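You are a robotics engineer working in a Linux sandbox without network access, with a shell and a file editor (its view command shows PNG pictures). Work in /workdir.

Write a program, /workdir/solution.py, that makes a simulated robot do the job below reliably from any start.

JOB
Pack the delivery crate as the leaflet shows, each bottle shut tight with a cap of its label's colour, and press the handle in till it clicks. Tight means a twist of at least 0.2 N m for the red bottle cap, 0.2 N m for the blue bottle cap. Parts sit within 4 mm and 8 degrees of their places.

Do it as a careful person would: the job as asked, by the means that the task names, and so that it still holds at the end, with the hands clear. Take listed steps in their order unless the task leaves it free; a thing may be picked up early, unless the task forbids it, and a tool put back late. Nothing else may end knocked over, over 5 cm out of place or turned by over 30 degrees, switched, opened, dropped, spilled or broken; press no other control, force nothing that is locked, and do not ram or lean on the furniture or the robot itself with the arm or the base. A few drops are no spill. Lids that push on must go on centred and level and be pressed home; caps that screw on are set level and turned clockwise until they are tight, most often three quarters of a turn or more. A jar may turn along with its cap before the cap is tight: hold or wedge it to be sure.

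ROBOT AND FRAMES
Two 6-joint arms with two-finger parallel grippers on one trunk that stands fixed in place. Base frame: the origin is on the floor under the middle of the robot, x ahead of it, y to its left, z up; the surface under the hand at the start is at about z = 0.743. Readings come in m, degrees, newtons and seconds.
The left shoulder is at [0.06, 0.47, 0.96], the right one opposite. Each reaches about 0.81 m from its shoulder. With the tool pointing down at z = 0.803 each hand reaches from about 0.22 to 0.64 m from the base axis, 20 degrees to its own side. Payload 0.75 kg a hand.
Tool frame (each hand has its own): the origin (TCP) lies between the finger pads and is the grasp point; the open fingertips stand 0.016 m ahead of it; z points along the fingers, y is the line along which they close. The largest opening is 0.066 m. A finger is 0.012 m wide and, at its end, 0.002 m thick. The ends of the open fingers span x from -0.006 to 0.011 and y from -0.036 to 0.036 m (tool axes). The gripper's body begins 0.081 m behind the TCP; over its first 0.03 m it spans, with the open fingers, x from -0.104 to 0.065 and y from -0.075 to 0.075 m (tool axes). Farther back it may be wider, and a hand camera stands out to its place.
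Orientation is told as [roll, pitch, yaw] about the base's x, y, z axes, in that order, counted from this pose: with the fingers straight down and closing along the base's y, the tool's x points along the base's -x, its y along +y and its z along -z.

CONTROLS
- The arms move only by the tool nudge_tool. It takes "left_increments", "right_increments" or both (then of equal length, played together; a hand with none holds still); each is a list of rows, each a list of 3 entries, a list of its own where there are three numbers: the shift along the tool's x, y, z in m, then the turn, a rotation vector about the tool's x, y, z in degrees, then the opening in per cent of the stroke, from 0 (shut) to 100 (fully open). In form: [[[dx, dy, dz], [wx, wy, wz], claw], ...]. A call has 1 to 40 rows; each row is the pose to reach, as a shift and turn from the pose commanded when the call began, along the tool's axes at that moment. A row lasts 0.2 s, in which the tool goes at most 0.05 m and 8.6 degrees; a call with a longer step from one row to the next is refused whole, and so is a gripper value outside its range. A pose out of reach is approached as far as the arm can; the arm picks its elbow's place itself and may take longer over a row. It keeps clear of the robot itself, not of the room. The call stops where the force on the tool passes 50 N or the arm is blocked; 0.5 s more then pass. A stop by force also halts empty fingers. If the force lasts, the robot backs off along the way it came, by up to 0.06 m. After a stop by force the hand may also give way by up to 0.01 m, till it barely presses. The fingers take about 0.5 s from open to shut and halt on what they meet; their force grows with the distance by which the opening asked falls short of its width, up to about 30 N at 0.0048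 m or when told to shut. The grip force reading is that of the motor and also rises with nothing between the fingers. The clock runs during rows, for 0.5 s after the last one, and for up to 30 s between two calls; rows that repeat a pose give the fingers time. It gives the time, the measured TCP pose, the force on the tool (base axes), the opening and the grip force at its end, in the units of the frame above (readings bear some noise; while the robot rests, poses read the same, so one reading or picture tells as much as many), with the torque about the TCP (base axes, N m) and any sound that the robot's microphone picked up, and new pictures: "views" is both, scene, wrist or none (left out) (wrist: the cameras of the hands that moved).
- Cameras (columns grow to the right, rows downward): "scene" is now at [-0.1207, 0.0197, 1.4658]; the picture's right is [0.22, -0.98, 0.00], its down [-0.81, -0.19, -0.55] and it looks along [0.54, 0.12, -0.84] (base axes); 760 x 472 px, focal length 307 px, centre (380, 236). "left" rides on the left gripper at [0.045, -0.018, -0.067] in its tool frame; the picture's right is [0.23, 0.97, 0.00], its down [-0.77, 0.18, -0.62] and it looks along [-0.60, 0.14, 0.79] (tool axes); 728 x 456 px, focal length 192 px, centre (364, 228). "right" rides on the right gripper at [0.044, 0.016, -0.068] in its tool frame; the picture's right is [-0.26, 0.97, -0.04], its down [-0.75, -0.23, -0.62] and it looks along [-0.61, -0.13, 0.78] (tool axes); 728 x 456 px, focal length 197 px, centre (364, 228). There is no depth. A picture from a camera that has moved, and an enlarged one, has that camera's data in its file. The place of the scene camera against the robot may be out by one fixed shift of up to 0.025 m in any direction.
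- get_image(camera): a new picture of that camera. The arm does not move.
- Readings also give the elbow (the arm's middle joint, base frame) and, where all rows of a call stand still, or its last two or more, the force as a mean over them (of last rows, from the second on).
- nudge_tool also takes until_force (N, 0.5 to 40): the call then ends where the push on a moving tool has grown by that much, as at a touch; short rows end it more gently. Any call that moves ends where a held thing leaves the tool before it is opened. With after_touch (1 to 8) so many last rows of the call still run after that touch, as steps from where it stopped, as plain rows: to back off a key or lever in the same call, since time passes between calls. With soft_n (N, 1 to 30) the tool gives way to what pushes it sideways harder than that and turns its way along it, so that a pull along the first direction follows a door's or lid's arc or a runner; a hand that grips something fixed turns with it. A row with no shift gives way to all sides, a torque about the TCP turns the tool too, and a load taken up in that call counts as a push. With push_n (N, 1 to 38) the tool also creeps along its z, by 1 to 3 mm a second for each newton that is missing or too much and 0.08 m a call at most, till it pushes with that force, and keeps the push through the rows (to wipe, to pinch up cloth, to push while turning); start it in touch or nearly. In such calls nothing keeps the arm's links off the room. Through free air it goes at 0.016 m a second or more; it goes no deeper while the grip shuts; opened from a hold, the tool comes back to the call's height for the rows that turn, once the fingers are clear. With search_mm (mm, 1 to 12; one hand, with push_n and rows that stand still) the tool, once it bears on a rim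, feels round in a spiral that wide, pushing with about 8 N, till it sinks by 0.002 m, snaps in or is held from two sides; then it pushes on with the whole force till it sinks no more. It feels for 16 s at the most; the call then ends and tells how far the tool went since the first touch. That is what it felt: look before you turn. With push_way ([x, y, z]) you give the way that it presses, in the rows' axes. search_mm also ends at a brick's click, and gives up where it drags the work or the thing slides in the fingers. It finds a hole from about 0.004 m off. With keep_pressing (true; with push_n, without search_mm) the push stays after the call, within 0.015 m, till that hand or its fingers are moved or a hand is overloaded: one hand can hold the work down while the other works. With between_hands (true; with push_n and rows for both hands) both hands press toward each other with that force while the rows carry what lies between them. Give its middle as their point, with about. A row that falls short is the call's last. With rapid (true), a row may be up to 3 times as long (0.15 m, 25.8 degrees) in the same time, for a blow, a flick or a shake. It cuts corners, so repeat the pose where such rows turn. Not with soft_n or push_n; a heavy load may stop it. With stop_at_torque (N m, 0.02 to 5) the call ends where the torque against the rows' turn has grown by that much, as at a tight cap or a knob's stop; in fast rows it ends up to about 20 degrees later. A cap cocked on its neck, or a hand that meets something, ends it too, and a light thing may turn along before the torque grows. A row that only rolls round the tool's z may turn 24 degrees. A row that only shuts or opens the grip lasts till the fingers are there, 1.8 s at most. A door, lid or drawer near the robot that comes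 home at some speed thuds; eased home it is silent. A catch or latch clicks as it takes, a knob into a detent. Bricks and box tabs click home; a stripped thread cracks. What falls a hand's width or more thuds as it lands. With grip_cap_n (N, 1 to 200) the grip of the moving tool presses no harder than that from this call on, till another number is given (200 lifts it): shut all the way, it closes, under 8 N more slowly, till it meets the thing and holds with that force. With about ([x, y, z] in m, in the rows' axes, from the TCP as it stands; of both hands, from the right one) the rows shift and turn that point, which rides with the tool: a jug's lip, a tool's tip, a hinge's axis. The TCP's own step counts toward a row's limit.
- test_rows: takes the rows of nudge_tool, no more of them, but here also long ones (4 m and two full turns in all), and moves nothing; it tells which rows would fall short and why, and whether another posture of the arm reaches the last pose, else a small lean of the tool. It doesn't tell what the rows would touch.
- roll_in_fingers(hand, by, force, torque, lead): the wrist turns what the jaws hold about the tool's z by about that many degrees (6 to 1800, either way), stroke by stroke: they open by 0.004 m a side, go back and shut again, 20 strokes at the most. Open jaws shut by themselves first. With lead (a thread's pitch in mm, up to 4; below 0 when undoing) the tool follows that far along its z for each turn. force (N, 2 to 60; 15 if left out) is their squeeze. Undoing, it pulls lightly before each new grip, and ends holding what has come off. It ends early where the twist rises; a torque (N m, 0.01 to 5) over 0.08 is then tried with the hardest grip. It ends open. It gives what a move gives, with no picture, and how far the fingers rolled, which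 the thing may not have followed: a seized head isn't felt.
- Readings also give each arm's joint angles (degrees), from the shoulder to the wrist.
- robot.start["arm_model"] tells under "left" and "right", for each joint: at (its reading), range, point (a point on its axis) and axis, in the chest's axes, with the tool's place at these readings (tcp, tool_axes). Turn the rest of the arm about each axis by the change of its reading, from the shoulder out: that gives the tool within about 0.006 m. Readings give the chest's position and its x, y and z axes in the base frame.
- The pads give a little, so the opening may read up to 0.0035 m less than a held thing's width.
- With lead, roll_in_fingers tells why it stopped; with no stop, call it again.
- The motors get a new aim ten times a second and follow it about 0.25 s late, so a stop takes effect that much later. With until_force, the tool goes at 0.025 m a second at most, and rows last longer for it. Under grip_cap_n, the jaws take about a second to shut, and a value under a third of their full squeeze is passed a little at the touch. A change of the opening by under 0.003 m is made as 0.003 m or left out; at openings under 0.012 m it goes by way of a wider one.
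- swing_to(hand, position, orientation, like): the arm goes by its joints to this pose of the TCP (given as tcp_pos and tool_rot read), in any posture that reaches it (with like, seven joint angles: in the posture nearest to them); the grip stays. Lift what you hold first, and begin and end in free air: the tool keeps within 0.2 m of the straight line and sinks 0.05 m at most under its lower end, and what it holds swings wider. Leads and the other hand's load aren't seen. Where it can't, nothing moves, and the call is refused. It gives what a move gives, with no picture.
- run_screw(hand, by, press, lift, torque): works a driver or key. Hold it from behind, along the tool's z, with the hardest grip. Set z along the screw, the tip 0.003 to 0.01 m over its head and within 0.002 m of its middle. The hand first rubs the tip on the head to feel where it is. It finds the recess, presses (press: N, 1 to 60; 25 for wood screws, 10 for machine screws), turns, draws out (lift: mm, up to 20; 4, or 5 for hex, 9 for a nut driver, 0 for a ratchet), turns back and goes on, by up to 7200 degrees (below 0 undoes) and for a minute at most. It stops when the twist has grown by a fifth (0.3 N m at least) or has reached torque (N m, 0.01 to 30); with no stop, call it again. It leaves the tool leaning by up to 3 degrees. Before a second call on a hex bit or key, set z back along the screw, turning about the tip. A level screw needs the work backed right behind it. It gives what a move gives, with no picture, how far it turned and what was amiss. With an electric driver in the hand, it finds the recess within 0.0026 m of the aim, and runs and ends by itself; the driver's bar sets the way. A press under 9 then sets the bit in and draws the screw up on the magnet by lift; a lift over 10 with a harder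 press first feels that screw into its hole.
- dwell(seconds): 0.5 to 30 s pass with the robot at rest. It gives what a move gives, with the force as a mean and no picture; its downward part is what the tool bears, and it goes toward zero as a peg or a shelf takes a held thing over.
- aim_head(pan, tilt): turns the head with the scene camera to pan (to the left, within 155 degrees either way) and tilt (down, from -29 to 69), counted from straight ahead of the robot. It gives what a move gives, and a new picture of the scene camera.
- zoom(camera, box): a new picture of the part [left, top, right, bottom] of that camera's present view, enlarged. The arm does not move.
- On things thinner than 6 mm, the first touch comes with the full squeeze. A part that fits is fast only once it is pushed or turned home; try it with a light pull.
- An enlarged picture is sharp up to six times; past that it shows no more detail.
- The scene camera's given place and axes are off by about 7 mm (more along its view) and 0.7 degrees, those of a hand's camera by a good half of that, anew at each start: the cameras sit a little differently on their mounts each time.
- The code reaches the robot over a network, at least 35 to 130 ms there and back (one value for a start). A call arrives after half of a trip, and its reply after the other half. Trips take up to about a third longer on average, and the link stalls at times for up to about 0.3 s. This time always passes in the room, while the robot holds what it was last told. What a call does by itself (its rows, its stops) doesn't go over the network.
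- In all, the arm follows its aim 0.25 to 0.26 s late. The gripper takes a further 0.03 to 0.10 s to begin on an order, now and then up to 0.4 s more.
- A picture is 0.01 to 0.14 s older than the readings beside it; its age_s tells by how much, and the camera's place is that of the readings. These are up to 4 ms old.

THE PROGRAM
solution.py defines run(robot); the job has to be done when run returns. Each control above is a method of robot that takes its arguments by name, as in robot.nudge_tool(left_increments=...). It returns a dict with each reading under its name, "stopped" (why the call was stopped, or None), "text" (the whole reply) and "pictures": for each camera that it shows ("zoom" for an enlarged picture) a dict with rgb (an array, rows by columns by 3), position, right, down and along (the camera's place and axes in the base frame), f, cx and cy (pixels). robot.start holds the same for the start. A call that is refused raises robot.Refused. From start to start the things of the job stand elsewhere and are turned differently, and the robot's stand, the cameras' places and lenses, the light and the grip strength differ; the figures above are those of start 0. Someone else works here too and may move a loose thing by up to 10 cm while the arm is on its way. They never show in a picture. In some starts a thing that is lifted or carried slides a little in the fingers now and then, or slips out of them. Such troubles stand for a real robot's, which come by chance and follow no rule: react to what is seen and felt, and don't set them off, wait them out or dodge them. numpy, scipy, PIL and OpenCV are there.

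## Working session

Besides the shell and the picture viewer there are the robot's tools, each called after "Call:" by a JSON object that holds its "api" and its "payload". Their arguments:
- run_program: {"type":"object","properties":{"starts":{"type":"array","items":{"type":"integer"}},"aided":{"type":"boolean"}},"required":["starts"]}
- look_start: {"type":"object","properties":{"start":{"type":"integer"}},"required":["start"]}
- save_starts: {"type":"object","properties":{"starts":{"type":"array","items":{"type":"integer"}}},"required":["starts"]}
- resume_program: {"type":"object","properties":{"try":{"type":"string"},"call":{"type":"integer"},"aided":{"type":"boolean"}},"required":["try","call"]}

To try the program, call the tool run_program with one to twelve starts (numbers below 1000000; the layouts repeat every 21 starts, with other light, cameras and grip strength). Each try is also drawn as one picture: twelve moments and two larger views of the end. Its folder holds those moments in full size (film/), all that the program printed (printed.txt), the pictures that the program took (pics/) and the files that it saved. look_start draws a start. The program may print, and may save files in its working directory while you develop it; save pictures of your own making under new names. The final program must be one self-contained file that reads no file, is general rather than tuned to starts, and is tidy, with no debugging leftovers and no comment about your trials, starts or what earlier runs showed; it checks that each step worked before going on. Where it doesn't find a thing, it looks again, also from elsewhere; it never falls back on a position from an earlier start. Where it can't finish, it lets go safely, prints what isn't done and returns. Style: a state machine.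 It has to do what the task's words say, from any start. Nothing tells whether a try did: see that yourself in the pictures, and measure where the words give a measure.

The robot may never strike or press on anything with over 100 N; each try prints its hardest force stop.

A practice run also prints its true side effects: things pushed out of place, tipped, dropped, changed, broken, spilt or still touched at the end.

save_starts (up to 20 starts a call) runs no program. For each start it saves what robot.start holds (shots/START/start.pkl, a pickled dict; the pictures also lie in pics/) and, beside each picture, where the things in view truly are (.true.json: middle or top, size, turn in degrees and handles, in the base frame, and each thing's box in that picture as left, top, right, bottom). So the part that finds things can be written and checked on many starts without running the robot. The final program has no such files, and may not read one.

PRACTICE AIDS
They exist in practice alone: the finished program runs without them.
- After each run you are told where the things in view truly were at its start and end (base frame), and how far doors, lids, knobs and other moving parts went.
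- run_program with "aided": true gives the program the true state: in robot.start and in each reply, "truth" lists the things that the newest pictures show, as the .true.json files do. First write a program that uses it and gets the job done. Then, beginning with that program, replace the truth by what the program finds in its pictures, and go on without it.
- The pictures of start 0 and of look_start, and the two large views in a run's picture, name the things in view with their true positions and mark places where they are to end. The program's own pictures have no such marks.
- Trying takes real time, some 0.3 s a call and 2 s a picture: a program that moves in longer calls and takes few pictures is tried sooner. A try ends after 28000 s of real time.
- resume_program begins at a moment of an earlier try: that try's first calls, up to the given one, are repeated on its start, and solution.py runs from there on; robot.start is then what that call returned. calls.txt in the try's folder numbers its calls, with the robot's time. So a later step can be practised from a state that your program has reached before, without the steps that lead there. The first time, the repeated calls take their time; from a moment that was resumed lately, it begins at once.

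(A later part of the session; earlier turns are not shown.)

Call:
{"api": "run_program", "payload": {"starts": [0], "aided": true}}

```text
start 0: the program ran to its end; ended at 6 s after 15 calls; force stops 0; side effects: none; picture: runs/003_start0/film.png
truly, at the start (base frame, m): long divider middle [0.394, 0.232, 0.775], turned -102.0 degrees; short divider middle [0.354, 0.241, 0.775], turned 78.0 degrees; ice pack middle [0.482, 0.37, 0.792], turned -169.0 degrees; short divider middle [0.314, 0.249, 0.775], turned -102.0 degrees; ice pack middle [0.618, 0.081, 0.792], turned -132.0 degrees; black coffee bottle middle [0.655, 0.202, 0.814], turned -157.0 degrees; black coffee bottle middle [0.603, 0.273, 0.814], turned -136.0 degrees; milk coffee bottle middle [0.663, -0.086, 0.814], turned 57.0 degrees; milk coffee bottle middle [0.534, -0.224, 0.814], turned 103.0 degrees; red bottle cap middle [0.541, 0.193, 0.752], turned -50.0 degrees; red bottle cap middle [0.357, 0.447, 0.752], turned -148.0 degrees; blue bottle cap middle [0.37, -0.092, 0.752], turned -2.0 degrees; blue bottle cap middle [0.345, -0.036, 0.752], turned -106.0 degrees; carrying handle middle [0.393, -0.231, 0.754], turned -95.0 degrees; delivery crate middle [0.481, 0.056, 0.777], turned -91.0 degrees; slotted stand middle [0.354, 0.241, 0.754], turned -102.0 degrees
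truly, at the end (base frame, m): long divider middle [0.394, 0.232, 0.775], turned -102.0 degrees; short divider middle [0.354, 0.241, 0.775], turned 78.0 degrees; ice pack middle [0.482, 0.37, 0.792], turned -169.0 degrees; short divider middle [0.314, 0.249, 0.775], turned -102.0 degrees; ice pack middle [0.618, 0.081, 0.792], turned -132.0 degrees; black coffee bottle middle [0.655, 0.202, 0.814], turned -157.0 degrees; black coffee bottle middle [0.603, 0.273, 0.814], turned -136.0 degrees; milk coffee bottle middle [0.663, -0.086, 0.814], turned 57.0 degrees; milk coffee bottle middle [0.534, -0.224, 0.814], turned 103.0 degrees; red bottle cap middle [0.541, 0.193, 0.752], turned -50.0 degrees; red bottle cap middle [0.357, 0.447, 0.752], turned -148.0 degrees; blue bottle cap middle [0.37, -0.092, 0.752], turned -2.0 degrees; blue bottle cap middle [0.345, -0.036, 0.752], turned -106.0 degrees; carrying handle middle [0.393, -0.231, 0.754], turned -95.0 degrees; blue drip filter middle [0.316, -0.397, 0.773], turned -96.0 degrees; gold filter lid middle [0.33, -0.493, 0.758], turned -96.0 degrees
, 'rgb': (472, 760, 3)}
6.29 times; it has an f, cx and cy of its own
{'position': array([-0.1207,  0.0197,  1.4658]), 'right': array([ 0.222 , -0.9751,  0.    ]), 'down': array([-0.815 , -0.1855, -0.5489]), 'along': array([ 0.5352,  0.1218, -0.8359]), 'f': 1931.8, 'cx': -249.3, 'cy': 918.8, 'age_s': 0.056, 'rgb': (472, 760, 3)}
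5.90 times; it has an f, cx and cy of its own
{'position': array([-0.1207,  0.0197,  1.4658]), 'right': array([ 0.222 , -0.9751,  0.    ]), 'down': array([-0.815 , -0.1855, -0.5489]), 'along': array([ 0.5352,  0.1218, -0.8359]), 'f': 1811.0, 'cx': 188.3, 'cy': 448.4, 'age_s': 0.033, 'rgb': (472, 760, 3)}
7.26 times; it has an f, cx and cy of its own
{'position': array([-0.1207,  0.0197,  1.4658]), 'right': array([ 0.222 , -0.9751,  0.    ]), 'down': array([-0.815 , -0.1855, -0.5489]), 'along': array([ 0.5352,  0.1218, -0.8359]), 'f': 2228.9, 'cx': 670.5, 'cy': 334.0, 'age_s': 0.033, 'rgb': (472, 760, 3)}
4.97 times; it has an f, cx and cy of its own
{'position': array([-0.1207,  0.0197,  1.4658]), 'right': array([ 0.222 , -0.9751,  0.    ]), 'down': array([-0.815 , -0.1855, -0.5489]), 'along': array([ 0.5352,  0.1218, -0.8359]), 'f': 1525.1, 'cx': -253.5, 'cy': 178.9, 'age_s': 0.044, 'rgb': (472, 760, 3)}
5.90 times; it has an f, cx and cy of its own
{'position': array([-0.1207,  0.0197,  1.4658]), 'right': array([ 0.222 , -0.9751,  0.    ]), 'down': array([-0.815 , -0.1855, -0.5489]), 'along': array([ 0.5352,  0.1218, -0.8359]), 'f': 1811.0, 'cx': 483.2, 'cy': 713.9, 'age_s': 0.031, 'rgb': (472, 760, 3)}
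8.58 times; it has an f, cx and cy of its own
{'position': array([-0.1207,  0.0197,  1.4658]), 'right': array([ 0.222 , -0.9751,  0.    ]), 'down': array([-0.815 , -0.1855, -0.5489]), 'along': array([ 0.5352,  0.1218, -0.8359]), 'f': 2634.2, 'cx': -735.6, 'cy': 609.3, 'age_s': 0.028, 'rgb': (472, 760, 3)}
12.66 times; it has an f, cx and cy of its own
{'position': array([-0.1207,  0.0197,  1.4658]), 'right': array([ 0.222 , -0.9751,  0.    ]), 'down': array([-0.815 , -0.1855, -0.5489]), 'along': array([ 0.5352,  0.1218, -0.8359]), 'f': 3888.1, 'cx': -443.3, 'cy': 103.0, 'age_s': 0.045, 'rgb': (472, 760, 3)}
10.49 times; it has an f, cx and cy of its own
{'position': array([-0.1207,  0.0197,  1.4658]), 'right': array([ 0.222 , -0.9751,  0.    ]), 'down': array([-0.815 , -0.1855, -0.5489]), 'along': array([ 0.5352,  0.1218, -0.8359]), 'f': 3219.6, 'cx': 1114.2, 'cy': 849.6, 'age_s': 0.032, 'rgb': (472, 760, 3)}
['Refused', 'start']
```

```bash
cd /workdir; ls -R runs/003_start0; head -70 runs/003_start0/printed.txt; cat runs/003_start0/calls.txt
```

```text
runs/003_start0:
calls.txt
film
film.png
pics
printed.txt
solution.py

runs/003_start0/film:
00_0s.png
01_0s.png
02_0s.png
03_5s.png
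04_5s.png
05_5s.png
06_5s.png
07_5s.png
08_5s.png
09_6s.png
10_6s.png
11_6s.png

runs/003_start0/pics:
000_left.json
000_left.png
000_right.json
000_right.png
000_scene.json
000_scene.png
003_scene.json
003_scene.png
004_zoom.json
004_zoom.png
005_zoom.json
005_zoom.png
006_zoom.json
006_zoom.png
007_zoom.json
007_zoom.png
008_zoom.json
008_zoom.png
009_zoom.json
009_zoom.png
010_zoom.json
010_zoom.png
011_zoom.json
011_zoom.png
012_zoom.json
012_zoom.png
013_zoom.json
013_zoom.png
014_zoom.json
014_zoom.png
015_zoom.json
015_zoom.png
time: 2.5
left_tcp_pos: [0.3285, 0.3009, 1.0925]
left_tool_rot: [0.5, 1.0, -0.2]
left_ft_force: [-0.9, 0.0, -0.4]
left_moment: [-0.02, -0.03, -0.01]
left_grip_width: 0.0661
left_grasp_force: 0.0
left_joint angles: [32.1, -7.0, 0.0, 91.8, 0.2, 96.4, 31.9]
left_elbow: [0.0791, 0.458, 1.265]
right_tcp_pos: [0.3011, -0.4483, 1.0766]
right_tool_rot: [0.0, 1.0, 0.2]
right_ft_force: [2.4, -0.1, 1.9]
right_moment: [-0.01, 0.09, -0.04]
right_grip_width: 0.0661
right_grasp_force: 0.1
right_joint angles: [5.0, -21.4, 0.0, 108.5, 0.1, 94.0, 4.8]
right_elbow: [0.0062, -0.475, 1.2611]
chest position: [-0.0001, -0.0001, 0.96]
chest axes: [[1.0, 0.0, 0.0], [0.0, 1.0, 0.0], [0.0, 0.0, 1.0]]
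head pan, tilt: [12.8, 56.7]
time: 4.6
left_tcp_pos: [0.2818, 0.579, 1.0759]
left_tool_rot: [-0.6, 1.1, -0.1]
left_ft_force: [2.9, 0.1, 1.5]
left_moment: [-0.03, 0.0, 0.02]
left_grip_width: 0.0661
left_grasp_force: 0.0
left_joint angles: [-26.2, -20.3, 0.0, 107.7, 0.0, 93.9, -26.4]
left_elbow: [0.0169, 0.4491, 1.2618]
right_tcp_pos: [0.3008, -0.4485, 1.0761]
right_tool_rot: [0.0, 1.0, 0.2]
right_ft_force: [2.3, 0.4, 2.2]
right_moment: [-0.01, -0.01, -0.03]
right_grip_width: 0.0661
right_grasp_force: 0.0
right_joint angles: [5.0, -21.4, 0.0, 108.6, 0.1, 93.9, 4.7]
right_elbow: [0.0062, -0.475, 1.2611]
chest position: [-0.0001, -0.0001, 0.96]
chest axes: [[1.0, 0.0, 0.0], [0.0, 1.0, 0.0], [0.0, 0.0, 1.0]]
head pan, tilt: [12.8, 56.7]
taken dict_keys(['stopped', 'text', 'taken', 'truth', 'pictures'])
3.50 times; it has an f, cx and cy of its own
{'position': array([-0.1207,  0.0197,  1.4658]), 'right': array([ 0.222, -0.975,  0.   ]), 'down': array([-0.815 , -0.1856, -0.5489]), 'along': array([ 0.5352,  0.1219, -0.8359]), 'f': 1073.2, 'cx': 144.0, 'cy': 720.2, 'age_s': 0.041, 'rgb': (472, 760, 3)}
6.74 times; it has an f, cx and cy of its own
{'position': array([-0.1207,  0.0197,  1.4658]), 'right': array([ 0.222 , -0.9751,  0.    ]), 'down': array([-0.815 , -0.1855, -0.5489]), 'along': array([ 0.5352,  0.1219, -0.8359]), 'f': 2069.7, 'cx': 177.7, 'cy': 1389.0, 'age_s': 0.052, 'rgb': (472, 760, 3)}
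6.74 times; it has an f, cx and cy of its own
{'position': array([-0.1207,  0.0197,  1.4658]), 'right': array([ 0.222 , -0.9751,  0.    ]), 'down': array([-0.815 , -0.1855, -0.5489]), 'along': array([ 0.5352,  0.1218, -0.8359]), 'f': 2069.7, 'cx': -328.0, 'cy': 1321.6, 'age_s': 0.029, 'rgb': (472, 760, 3)}
5.90 times; it has an f, cx and cy of its own
{'position': array([-0.1207,  0.0197,  1.4658]), 'right': array([ 0.222 , -0.9751,  0.    ]), 'down': array([-0.815 , -0.1855, -0.5489]), 'along': array([ 0.5352,  0.1218, -0.8359]), 'f': 1811.0, 'cx': 217.8, 'cy': 920.4, 'age_s': 0.036, 'rgb': (472, 760, 3)}
6.29 times; it has an f, cx and cy of its own
{'position': array([-0.1207,  0.0197,  1.4658]), 'right': array([ 0.222 , -0.9751,  0.    ]), 'down': array([-0.815 , -0.1855, -0.5489]), 'along': array([ 0.5352,  0.1218, -0.8359]), 'f': 1931.8, 'cx': -249.3, 'cy': 918.8, 'age_s': 0.056, 'rgb': (472, 760, 3)}
5.90 times; it has an f, cx and cy of its own
{'position': array([-0.1207,  0.0197,  1.4658]), 'right': array([ 0.222 , -0.9751,  0.    ]), 'down': array([-0.815 , -0.1855, -0.5489]), 'along': array([ 0.5352,  0.1218, -0.8359]), 'f': 1811.0, 'cx': 188.3, 'cy': 448.4, 'age_s': 0.033, 'rgb': (472, 760, 3)}
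7.26 times; it has an f, cx and cy of its own
{'position': array([-0.1207,  0.0197,  1.4658]), 'right': array([ 0.222 , -0.9751,  0.    ]), 'down': array([-0.815 , -0.1855, -0.5489]), 'along': array([ 0.5352,  0.1218, -0.8359]), 'f': 2228.9, 'cx': 670.5, 'cy': 334.0, 'age_s': 0.033, 'rgb': (472, 760, 3)}
4.97 times; it has an f, cx and cy of its own
{'position': array([-0.1207,  0.0197,  1.4658]), 'right': array([ 0.222 , -0.9751,  0.    ]), 'down': array([-0.815 , -0.1855, -0.5489]), 'along': array([ 0.5352,  0.1218, -0.8359]), 'f': 1525.1, 'cx': -253.5, 'cy': 178.9, 'age_s': 0.044, 'rgb': (472, 760, 3)}
5.90 times; it has an f, cx and cy of its own
{'position': array([-0.1207,  0.0197,  1.4658]), 'right': array([ 0.222 , -0.9751,  0.    ]), 'down': array([-0.815 , -0.1855, -0.5489]), 'along': array([ 0.5352,  0.1218, -0.8359]), 'f': 1811.0, 'cx': 483.2, 'cy': 713.9, 'age_s': 0.031, 'rgb': (472, 760, 3)}
8.58 times; it has an f, cx and cy of its own
{'position': array([-0.1207,  0.0197,  1.4658]), 'right': array([ 0.222 , -0.9751,  0.    ]), 'down': array([-0.815 , -0.1855, -0.5489]), 'along': array([ 0.5352,  0.1218, -0.8359]), 'f': 2634.2, 'cx': -735.6, 'cy': 609.3, 'age_s': 0.028, 'rgb': (472, 760, 3)}
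12.66 times; it has an f, cx and cy of its own
{'position': array([-0.1207,  0.0197,  1.4658]), 'right': array([ 0.222 , -0.9751,  0.    ]), 'down': array([-0.815 , -0.1855, -0.5489]), 'along': array([ 0.5352,  0.1218, -0.8359]), 'f': 3888.1, 'cx': -443.3, 'cy': 103.0, 'age_s': 0.045, 'rgb': (472, 760, 3)}
10.49 times; it has an f, cx and cy of its own
{'position': array([-0.1207,  0.0197,  1.4658]), 'right': array([ 0.222 , -0.9751,  0.    ]), 'down': array([-0.815 , -0.1855, -0.5489]), 'along': array([ 0.5352,  0.1218, -0.8359]), 'f': 3219.6, 'cx': 1114.2, 'cy': 849.6, 'age_s': 0.032, 'rgb': (472, 760, 3)}
['Refused', 'start']
1 2.5 s swing_to
2 4.6 s swing_to
3 4.7 s get_image
4 4.8 s zoom
5 4.9 s zoom
6 5.0 s zoom
7 5.2 s zoom
8 5.3 s zoom
9 5.4 s zoom
10 5.5 s zoom
11 5.6 s zoom
12 5.7 s zoom
13 5.8 s zoom
14 6.0 s zoom
15 6.1 s zoom
```

View /workdir/runs/003_start0/pics/003_scene.png

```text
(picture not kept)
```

```bash
cd /workdir; cat > tools/mont.py <<'E'
import sys,cv2,numpy as np
# usage: mont.py out cols scale files...
out,cols,sc=sys.argv[1],int(sys.argv[2]),float(sys.argv[3])
ims=[]
for f in sys.argv[4:]:
    im=cv2.imread(f)
    im=cv2.resize(im,None,fx=sc,fy=sc,interpolation=cv2.INTER_AREA if sc<1 else cv2.INTER_CUBIC)
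    cv2.putText(im,f.split('/')[-1][:-4],(3,12),0,0.4,(0,255,255),1)
    ims.append(im)
h=max(i.shape[0] for i in ims);w=max(i.shape[1] for i in ims)
ims=[cv2.copyMakeBorder(i,0,h-i.shape[0],0,w-i.shape[1],0) for i in ims]
while len(ims)%cols: ims.append(np.zeros_like(ims[0]))
cv2.imwrite(out,np.vstack([np.hstack(ims[i:i+cols]) for i in range(0,len(ims),cols)]))
E
P=runs/003_start0/pics; python3 tools/mont.py tmp/a.png 2 1 $P/005_zoom.png $P/006_zoom.png $P/007_zoom.png $P/008_zoom.png;  python3 tools/mont.py tmp/b.png 2 1 $P/009_zoom.png $P/01[0-5]_zoom.png $P/004_zoom.png
```

```text
(no output)
```

View /workdir/tmp/a.png

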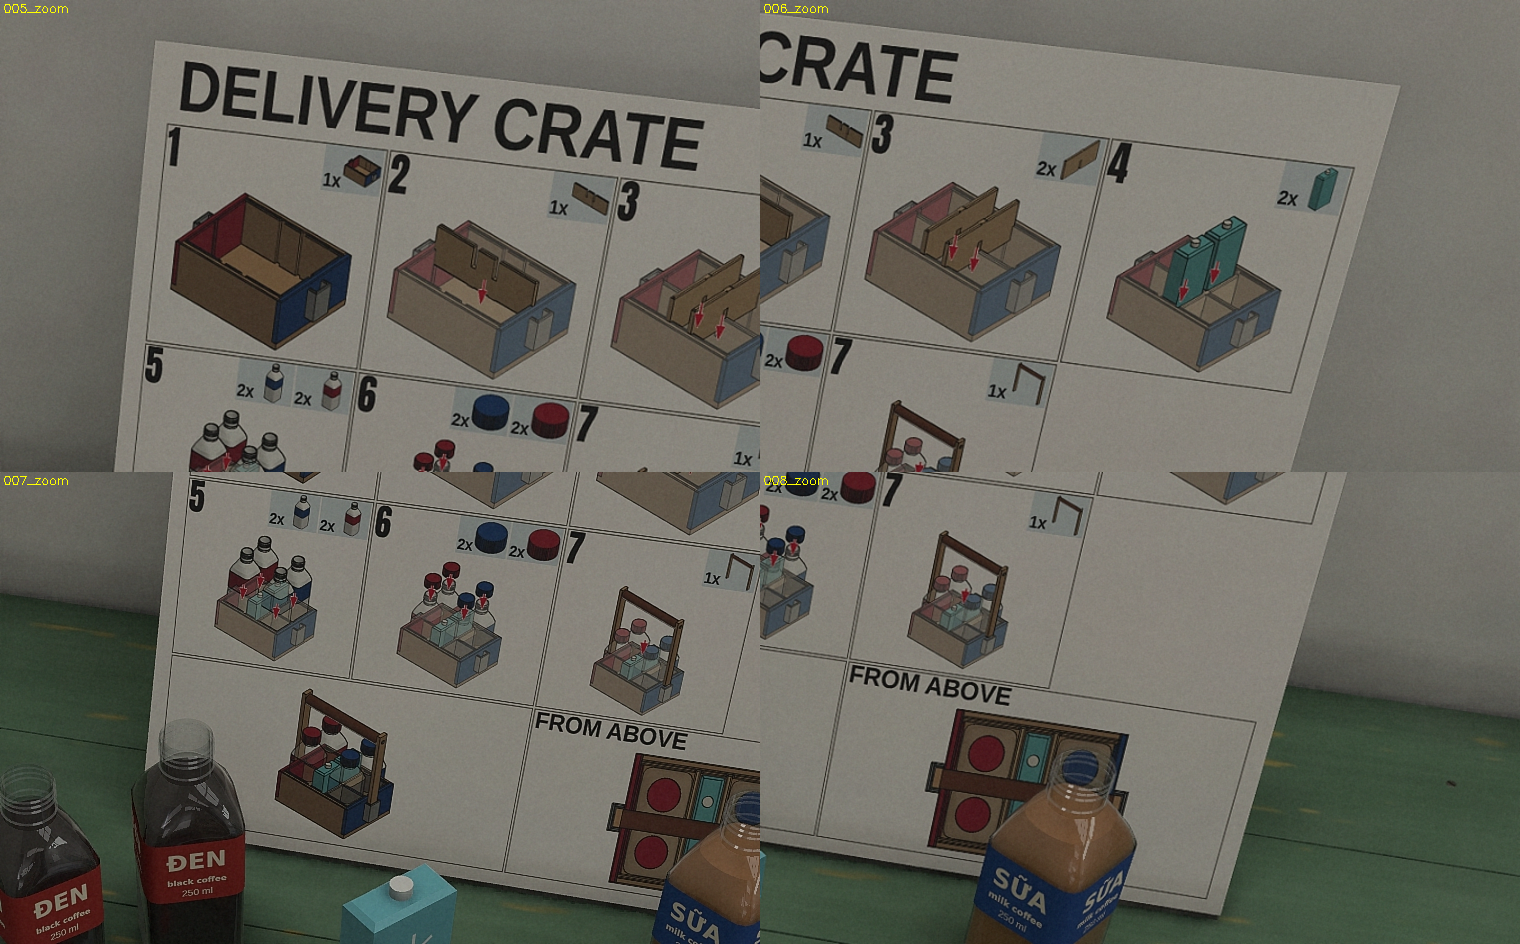

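View /workdir/tmp/b.png

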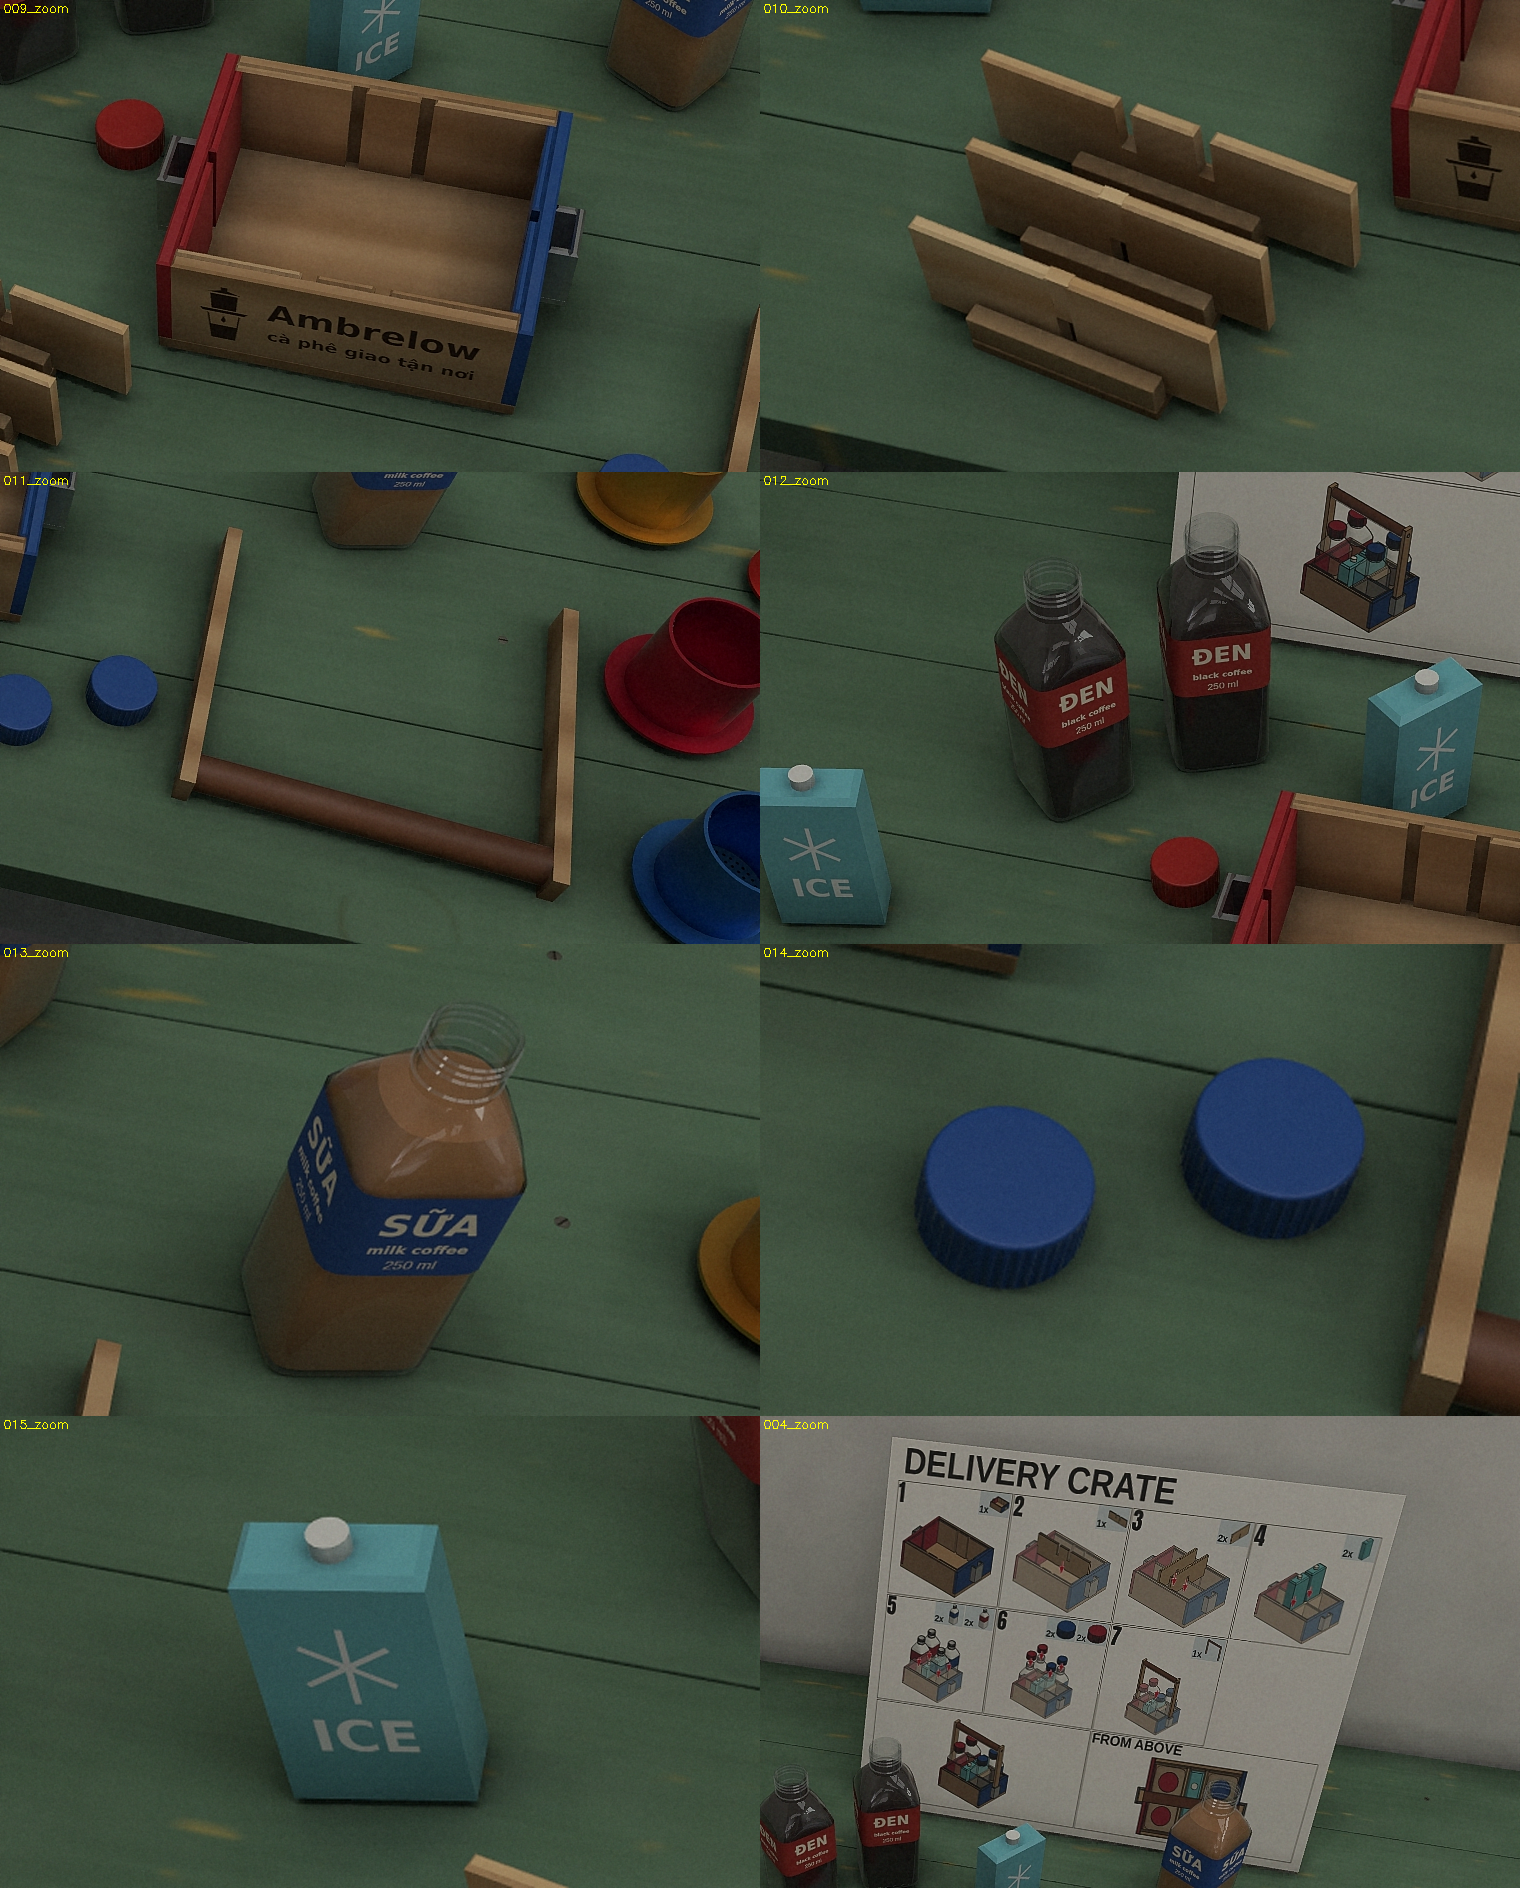

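Call:
{"api": "save_starts", "payload": {"starts": [21,42,22,40,1000,123456]}}

```text
shots/21: start.pkl, pics/000_scene.true.json, pics/000_right.true.json, pics/000_left.true.json
shots/42: start.pkl, pics/000_scene.true.json, pics/000_right.true.json, pics/000_left.true.json
shots/22: start.pkl, pics/000_scene.true.json, pics/000_right.true.json, pics/000_left.true.json
shots/40: start.pkl, pics/000_scene.true.json, pics/000_right.true.json, pics/000_left.true.json
shots/1000: start.pkl, pics/000_scene.true.json, pics/000_right.true.json, pics/000_left.true.json
shots/123456: start.pkl, pics/000_scene.true.json, pics/000_right.true.json, pics/000_left.true.json
```

```bash
cd /workdir; cat > tools/reach.py <<'E'
import json,glob,pickle,numpy as np
def things(s):
    T={}
    for c in ['scene','left','right']:
        for t in json.load(open(f'shots/{s}/pics/000_{c}.true.json'))['things']:
            T[(t['name'],tuple(t['centre']))]=t
    return [T[k] for k in sorted(T)]
if __name__=='__main__':
  for s in (0,21,42,19,40):
    print(s)
    for t in things(s): print('  ',t['name'],t['centre'],t['size'],t['yaw'],t['tilt'],t['foot_top_z'])
  for s in range(21):
    o=[]
    for t in things(s):
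        x,y,_=t['centre']
        if 'stand' in t['name']: continue
        o.append('%s %d/%d'%(''.join(w[0] for w in t['name'].split()),100*np.hypot(x-.06,y-.47),100*np.hypot(x-.06,y+.47)))
    print(s,' '.join(o))
E
python3 tools/reach.py; python3 tools/mont.py tmp/a.png 3 0.8 $(for s in 1 2 3 4 5 6 9 11 13 17 19 40; do echo shots/$s/pics/000_scene.png; done)
```

```text
0
   black coffee bottle [0.603, 0.273, 0.814] [0.055, 0.055, 0.141] -136.0 0 [0.743, 0.885]
   black coffee bottle [0.655, 0.202, 0.814] [0.055, 0.055, 0.141] -157.0 0 [0.743, 0.885]
   blue bottle cap [0.345, -0.036, 0.752] [0.036, 0.036, 0.017] -106.0 0 [0.743, 0.761]
   blue bottle cap [0.37, -0.092, 0.752] [0.036, 0.036, 0.017] -2.0 0 [0.743, 0.761]
   carrying handle [0.393, -0.231, 0.754] [0.197, 0.02, 0.179] -95.0 90 [0.743, 0.764]
   delivery crate [0.481, 0.056, 0.777] [0.207, 0.143, 0.068] -91.0 0 [0.743, 0.811]
   ice pack [0.482, 0.37, 0.792] [0.026, 0.055, 0.098] -169.0 0 [0.743, 0.842]
   ice pack [0.618, 0.081, 0.792] [0.026, 0.055, 0.098] -132.0 0 [0.743, 0.842]
   long divider [0.394, 0.232, 0.775] [0.162, 0.006, 0.051] -102.0 0 [0.749, 0.801]
   milk coffee bottle [0.534, -0.224, 0.814] [0.055, 0.055, 0.141] 103.0 0 [0.743, 0.885]
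   milk coffee bottle [0.663, -0.086, 0.814] [0.055, 0.055, 0.141] 57.0 0 [0.743, 0.885]
   red bottle cap [0.357, 0.447, 0.752] [0.036, 0.036, 0.017] -148.0 0 [0.743, 0.761]
   red bottle cap [0.541, 0.193, 0.752] [0.036, 0.036, 0.017] -50.0 0 [0.743, 0.761]
   short divider [0.314, 0.249, 0.775] [0.127, 0.006, 0.051] -102.0 180 [0.749, 0.801]
   short divider [0.354, 0.241, 0.775] [0.127, 0.006, 0.051] 78.0 180 [0.749, 0.801]
   slotted stand [0.354, 0.241, 0.754] [0.082, 0.106, 0.02] -102.0 0 [0.743, 0.764]
21
   black coffee bottle [0.603, 0.273, 0.814] [0.055, 0.055, 0.141] -136.0 0 [0.743, 0.885]
   black coffee bottle [0.655, 0.202, 0.814] [0.055, 0.055, 0.141] -157.0 0 [0.743, 0.885]
   blue bottle cap [0.345, -0.036, 0.752] [0.036, 0.036, 0.017] -106.0 0 [0.743, 0.761]
   blue bottle cap [0.37, -0.092, 0.752] [0.036, 0.036, 0.017] -2.0 0 [0.743, 0.761]
   carrying handle [0.393, -0.231, 0.754] [0.197, 0.02, 0.179] -95.0 90 [0.743, 0.764]
   delivery crate [0.481, 0.056, 0.777] [0.207, 0.143, 0.068] -91.0 0 [0.743, 0.811]
   ice pack [0.482, 0.37, 0.792] [0.026, 0.055, 0.098] -169.0 0 [0.743, 0.842]
   ice pack [0.618, 0.081, 0.792] [0.026, 0.055, 0.098] -132.0 0 [0.743, 0.842]
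   long divider [0.394, 0.232, 0.775] [0.162, 0.006, 0.051] -102.0 0 [0.749, 0.801]
   milk coffee bottle [0.534, -0.224, 0.814] [0.055, 0.055, 0.141] 103.0 0 [0.743, 0.885]
   milk coffee bottle [0.663, -0.086, 0.814] [0.055, 0.055, 0.141] 57.0 0 [0.743, 0.885]
   red bottle cap [0.357, 0.447, 0.752] [0.036, 0.036, 0.017] -148.0 0 [0.743, 0.761]
   red bottle cap [0.541, 0.193, 0.752] [0.036, 0.036, 0.017] -50.0 0 [0.743, 0.761]
   short divider [0.314, 0.249, 0.775] [0.127, 0.006, 0.051] -102.0 180 [0.749, 0.801]
   short divider [0.354, 0.241, 0.775] [0.127, 0.006, 0.051] 78.0 180 [0.749, 0.801]
   slotted stand [0.354, 0.241, 0.754] [0.082, 0.106, 0.02] -102.0 0 [0.743, 0.764]
42
   black coffee bottle [0.603, 0.273, 0.814] [0.055, 0.055, 0.141] -136.0 0 [0.743, 0.885]
   black coffee bottle [0.655, 0.202, 0.814] [0.055, 0.055, 0.141] -157.0 0 [0.743, 0.885]
   blue bottle cap [0.345, -0.036, 0.752] [0.036, 0.036, 0.017] -106.0 0 [0.743, 0.761]
   blue bottle cap [0.37, -0.092, 0.752] [0.036, 0.036, 0.017] -2.0 0 [0.743, 0.761]
   carrying handle [0.393, -0.231, 0.754] [0.197, 0.02, 0.179] -95.0 90 [0.743, 0.764]
   delivery crate [0.481, 0.056, 0.777] [0.207, 0.143, 0.068] -91.0 0 [0.743, 0.811]
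   ice pack [0.482, 0.371, 0.792] [0.026, 0.055, 0.098] -169.0 0 [0.743, 0.842]
   ice pack [0.618, 0.081, 0.792] [0.026, 0.055, 0.098] -132.0 0 [0.743, 0.842]
   long divider [0.394, 0.233, 0.775] [0.162, 0.006, 0.051] -102.0 0 [0.749, 0.801]
   milk coffee bottle [0.534, -0.224, 0.814] [0.055, 0.055, 0.141] 103.0 0 [0.743, 0.885]
   milk coffee bottle [0.663, -0.086, 0.814] [0.055, 0.055, 0.141] 57.0 0 [0.743, 0.885]
   red bottle cap [0.357, 0.447, 0.752] [0.036, 0.036, 0.017] -148.0 0 [0.743, 0.761]
   red bottle cap [0.541, 0.193, 0.752] [0.036, 0.036, 0.017] -50.0 0 [0.743, 0.761]
   short divider [0.314, 0.249, 0.775] [0.127, 0.006, 0.051] -102.0 180 [0.749, 0.801]
   short divider [0.354, 0.241, 0.775] [0.127, 0.006, 0.051] 78.0 180 [0.749, 0.801]
   slotted stand [0.354, 0.241, 0.754] [0.082, 0.106, 0.02] -102.0 0 [0.743, 0.764]
19
   black coffee bottle [0.514, -0.301, 0.814] [0.058, 0.058, 0.148] 50.0 0 [0.74, 0.888]
   black coffee bottle [0.622, 0.194, 0.814] [0.058, 0.058, 0.148] -117.0 0 [0.74, 0.888]
   blue bottle cap [0.235, -0.189, 0.749] [0.038, 0.038, 0.018] -3.0 0 [0.74, 0.758]
   blue bottle cap [0.371, 0.142, 0.749] [0.038, 0.038, 0.018] -7.0 0 [0.74, 0.758]
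   carrying handle [0.36, -0.279, 0.751] [0.207, 0.021, 0.188] -104.0 90 [0.74, 0.761]
   gold drip filter [0.446, -0.479, 0.77] [0.079, 0.079, 0.06] -128.0 0 [0.74, 0.8]
   ice pack [0.601, -0.13, 0.792] [0.028, 0.058, 0.103] 178.0 0 [0.74, 0.843]
   ice pack [0.621, 0.016, 0.792] [0.028, 0.058, 0.103] 31.0 0 [0.74, 0.843]
   long divider [0.505, 0.209, 0.773] [0.17, 0.006, 0.054] -132.0 0 [0.746, 0.8]
   milk coffee bottle [0.656, -0.326, 0.814] [0.058, 0.058, 0.148] -49.0 0 [0.74, 0.888]
   milk coffee bottle [0.693, 0.088, 0.814] [0.058, 0.058, 0.148] -83.0 0 [0.74, 0.888]
   red bottle cap [0.282, 0.053, 0.749] [0.038, 0.038, 0.018] 155.0 0 [0.74, 0.758]
   red bottle cap [0.304, -0.052, 0.749] [0.038, 0.038, 0.018] 68.0 0 [0.74, 0.758]
   red drip filter [0.32, -0.44, 0.77] [0.079, 0.079, 0.06] -103.0 0 [0.74, 0.8]
   short divider [0.442, 0.267, 0.773] [0.133, 0.006, 0.054] 48.0 180 [0.746, 0.8]
   short divider [0.473, 0.238, 0.773] [0.133, 0.006, 0.054] 48.0 180 [0.746, 0.8]
40
   black coffee bottle [0.514, -0.301, 0.814] [0.058, 0.058, 0.148] 50.0 0 [0.74, 0.888]
   black coffee bottle [0.622, 0.194, 0.814] [0.058, 0.058, 0.148] -117.0 0 [0.74, 0.888]
   blue bottle cap [0.235, -0.189, 0.749] [0.038, 0.038, 0.018] -3.0 0 [0.74, 0.758]
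   blue bottle cap [0.371, 0.142, 0.749] [0.038, 0.038, 0.018] -7.0 0 [0.74, 0.758]
   carrying handle [0.36, -0.279, 0.751] [0.207, 0.021, 0.188] -104.0 90 [0.74, 0.761]
   gold drip filter [0.446, -0.479, 0.77] [0.079, 0.079, 0.06] -128.0 0 [0.74, 0.8]
   ice pack [0.601, -0.13, 0.792] [0.028, 0.058, 0.103] 178.0 0 [0.74, 0.843]
   ice pack [0.621, 0.016, 0.792] [0.028, 0.058, 0.103] 31.0 0 [0.74, 0.843]
   long divider [0.505, 0.209, 0.773] [0.17, 0.006, 0.054] -132.0 0 [0.746, 0.8]
   milk coffee bottle [0.656, -0.326, 0.814] [0.058, 0.058, 0.148] -49.0 0 [0.74, 0.888]
   milk coffee bottle [0.693, 0.088, 0.814] [0.058, 0.058, 0.148] -83.0 0 [0.74, 0.888]
   red bottle cap [0.282, 0.053, 0.749] [0.038, 0.038, 0.018] 155.0 0 [0.74, 0.758]
   red bottle cap [0.304, -0.052, 0.749] [0.038, 0.038, 0.018] 68.0 0 [0.74, 0.758]
   red drip filter [0.32, -0.44, 0.77] [0.079, 0.079, 0.06] -103.0 0 [0.74, 0.8]
   short divider [0.442, 0.267, 0.773] [0.133, 0.006, 0.054] 48.0 180 [0.746, 0.8]
   short divider [0.473, 0.238, 0.773] [0.133, 0.006, 0.054] 48.0 180 [0.746, 0.8]
0 bcb 57/92 bcb 65/89 bbc 58/51 bbc 64/48 ch 77/40 dc 59/67 ip 43/94 ip 68/78 ld 41/77 mcb 84/53 mcb 82/71 rbc 29/96 rbc 55/81 sd 33/76 sd 37/76
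1 bcb 68/88 bcb 86/71 bbc 69/36 bbc 53/83 ch 76/45 dc 58/68 ip 90/52 ip 83/61 ld 40/92 mcb 56/98 mcb 74/76 rbc 51/57 rbc 40/77 sd 32/87 sd 36/89
2 bcb 85/60 bcb 81/67 bbc 61/44 bbc 54/94 ch 69/51 dc 55/73 ip 49/98 ip 70/79 ld 35/79 mcb 42/83 mcb 61/84 rbc 40/65 rbc 59/91 sd 29/77 sd 32/78
3 bcb 65/58 bcb 85/62 bbc 34/69 bbc 35/92 ch 67/39 dc 51/73 ip 43/88 ip 46/102 ld 34/81 mcb 52/53 mcb 67/75 rbc 51/49 rbc 45/56 sd 27/80 sd 30/81
4 bcb 75/62 bcb 66/78 bbc 37/76 bbc 69/66 ch 76/40 dc 55/68 ip 47/56 ip 48/85 ld 39/87 mcb 45/95 mcb 86/53 rbc 52/53 rbc 47/63 sd 31/86 sd 35/87
5 bcb 92/49 bcb 58/85 bbc 38/66 bbc 51/78 ch 72/37 dc 57/62 ip 85/56 ip 55/94 ld 37/80 mcb 77/61 mcb 68/70 rbc 56/50 rbc 44/63 sd 32/78 sd 34/79
6 bcb 37/102 bcb 70/60 bbc 35/70 bbc 43/64 ch 65/43 dc 50/74 ip 48/59 ip 45/90 ld 34/88 mcb 66/72 mcb 79/65 rbc 52/55 rbc 61/89 sd 25/86 sd 28/87
7 bcb 42/87 bcb 59/82 bbc 60/45 bbc 52/58 ch 83/44 dc 63/61 ip 49/72 ip 57/95 ld 36/82 mcb 77/71 mcb 91/65 rbc 69/34 rbc 51/53 sd 30/80 sd 34/80
8 bcb 79/57 bcb 79/72 bbc 59/44 bbc 50/62 ch 73/43 dc 58/70 ip 61/96 ip 68/91 ld 43/89 mcb 55/51 mcb 71/76 rbc 43/70 rbc 65/84 sd 35/88 sd 39/88
9 bcb 83/55 bcb 58/98 bbc 63/44 bbc 46/63 ch 80/37 dc 60/67 ip 93/58 ip 70/86 ld 48/87 mcb 93/46 mcb 75/73 rbc 53/55 rbc 80/63 sd 42/81 sd 47/84
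10 bcb 86/67 bcb 67/91 bbc 64/48 bbc 75/56 ch 80/39 dc 65/67 ip 90/50 ip 79/73 ld 42/77 mcb 50/88 mcb 96/62 rbc 51/56 rbc 54/79 sd 38/72 sd 40/75
11 bcb 93/44 bcb 58/102 bbc 50/93 bbc 83/61 ch 77/39 dc 64/66 ip 52/53 ip 57/89 ld 50/76 mcb 86/53 mcb 80/74 rbc 61/47 rbc 56/55 sd 43/80 sd 47/78
12 bcb 40/74 bcb 68/95 bbc 55/56 bbc 72/84 ch 75/50 dc 54/81 ip 43/90 ip 72/75 ld 32/90 mcb 48/102 mcb 83/69 rbc 54/62 rbc 63/58 sd 28/86 sd 31/88
13 bcb 55/75 bcb 69/65 bbc 27/71 bbc 52/46 ch 69/47 dc 50/64 ip 43/84 ip 83/46 ld 37/79 mcb 25/95 mcb 79/64 rbc 39/62 rbc 45/59 sd 30/79 sd 34/79
14 bcb 52/52 bcb 85/54 bbc 67/54 bbc 66/70 ch 75/40 dc 53/66 ip 64/78 ip 57/94 ld 34/76 mcb 37/82 mcb 73/61 rbc 44/55 rbc 42/63 sd 28/74 sd 32/73
15 bcb 51/89 bcb 81/72 bbc 56/51 bbc 54/59 ch 80/35 dc 65/65 ip 94/49 ip 65/83 ld 41/78 mcb 67/47 mcb 85/53 rbc 45/64 rbc 58/81 sd 37/76 sd 38/77
16 bcb 45/59 bcb 39/87 bbc 22/98 bbc 84/50 ch 69/47 dc 49/73 ip 48/96 ip 87/64 ld 33/85 mcb 45/106 mcb 57/82 rbc 36/65 rbc 35/72 sd 24/84 sd 28/85
17 bcb 47/74 bcb 88/64 bbc 56/48 bbc 68/83 ch 78/42 dc 58/60 ip 36/68 ip 79/58 ld 37/83 mcb 76/68 mcb 62/85 rbc 63/39 rbc 50/55 sd 26/84 sd 32/84
18 bcb 68/77 bcb 59/94 bbc 44/69 bbc 59/56 ch 72/50 dc 53/77 ip 79/73 ip 87/75 ld 31/83 mcb 37/94 mcb 46/90 rbc 25/92 rbc 50/62 sd 25/80 sd 28/81
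19 bcb 89/48 bcb 62/86 bbc 68/33 bbc 45/68 ch 80/35 gdf 102/38 ip 80/63 ip 72/74 ld 51/81 mcb 99/61 mcb 73/84 rbc 47/56 rbc 57/48 rdf 94/26 sd 43/83 sd 47/81
20 bcb 54/99 bcb 95/65 bbc 46/65 bbc 83/55 ch 73/38 dc 59/69 ip 99/58 ip 71/91 ld 45/85 mcb 59/51 mcb 79/64 rbc 49/57 rbc 58/90 sd 38/82 sd 42/84
```

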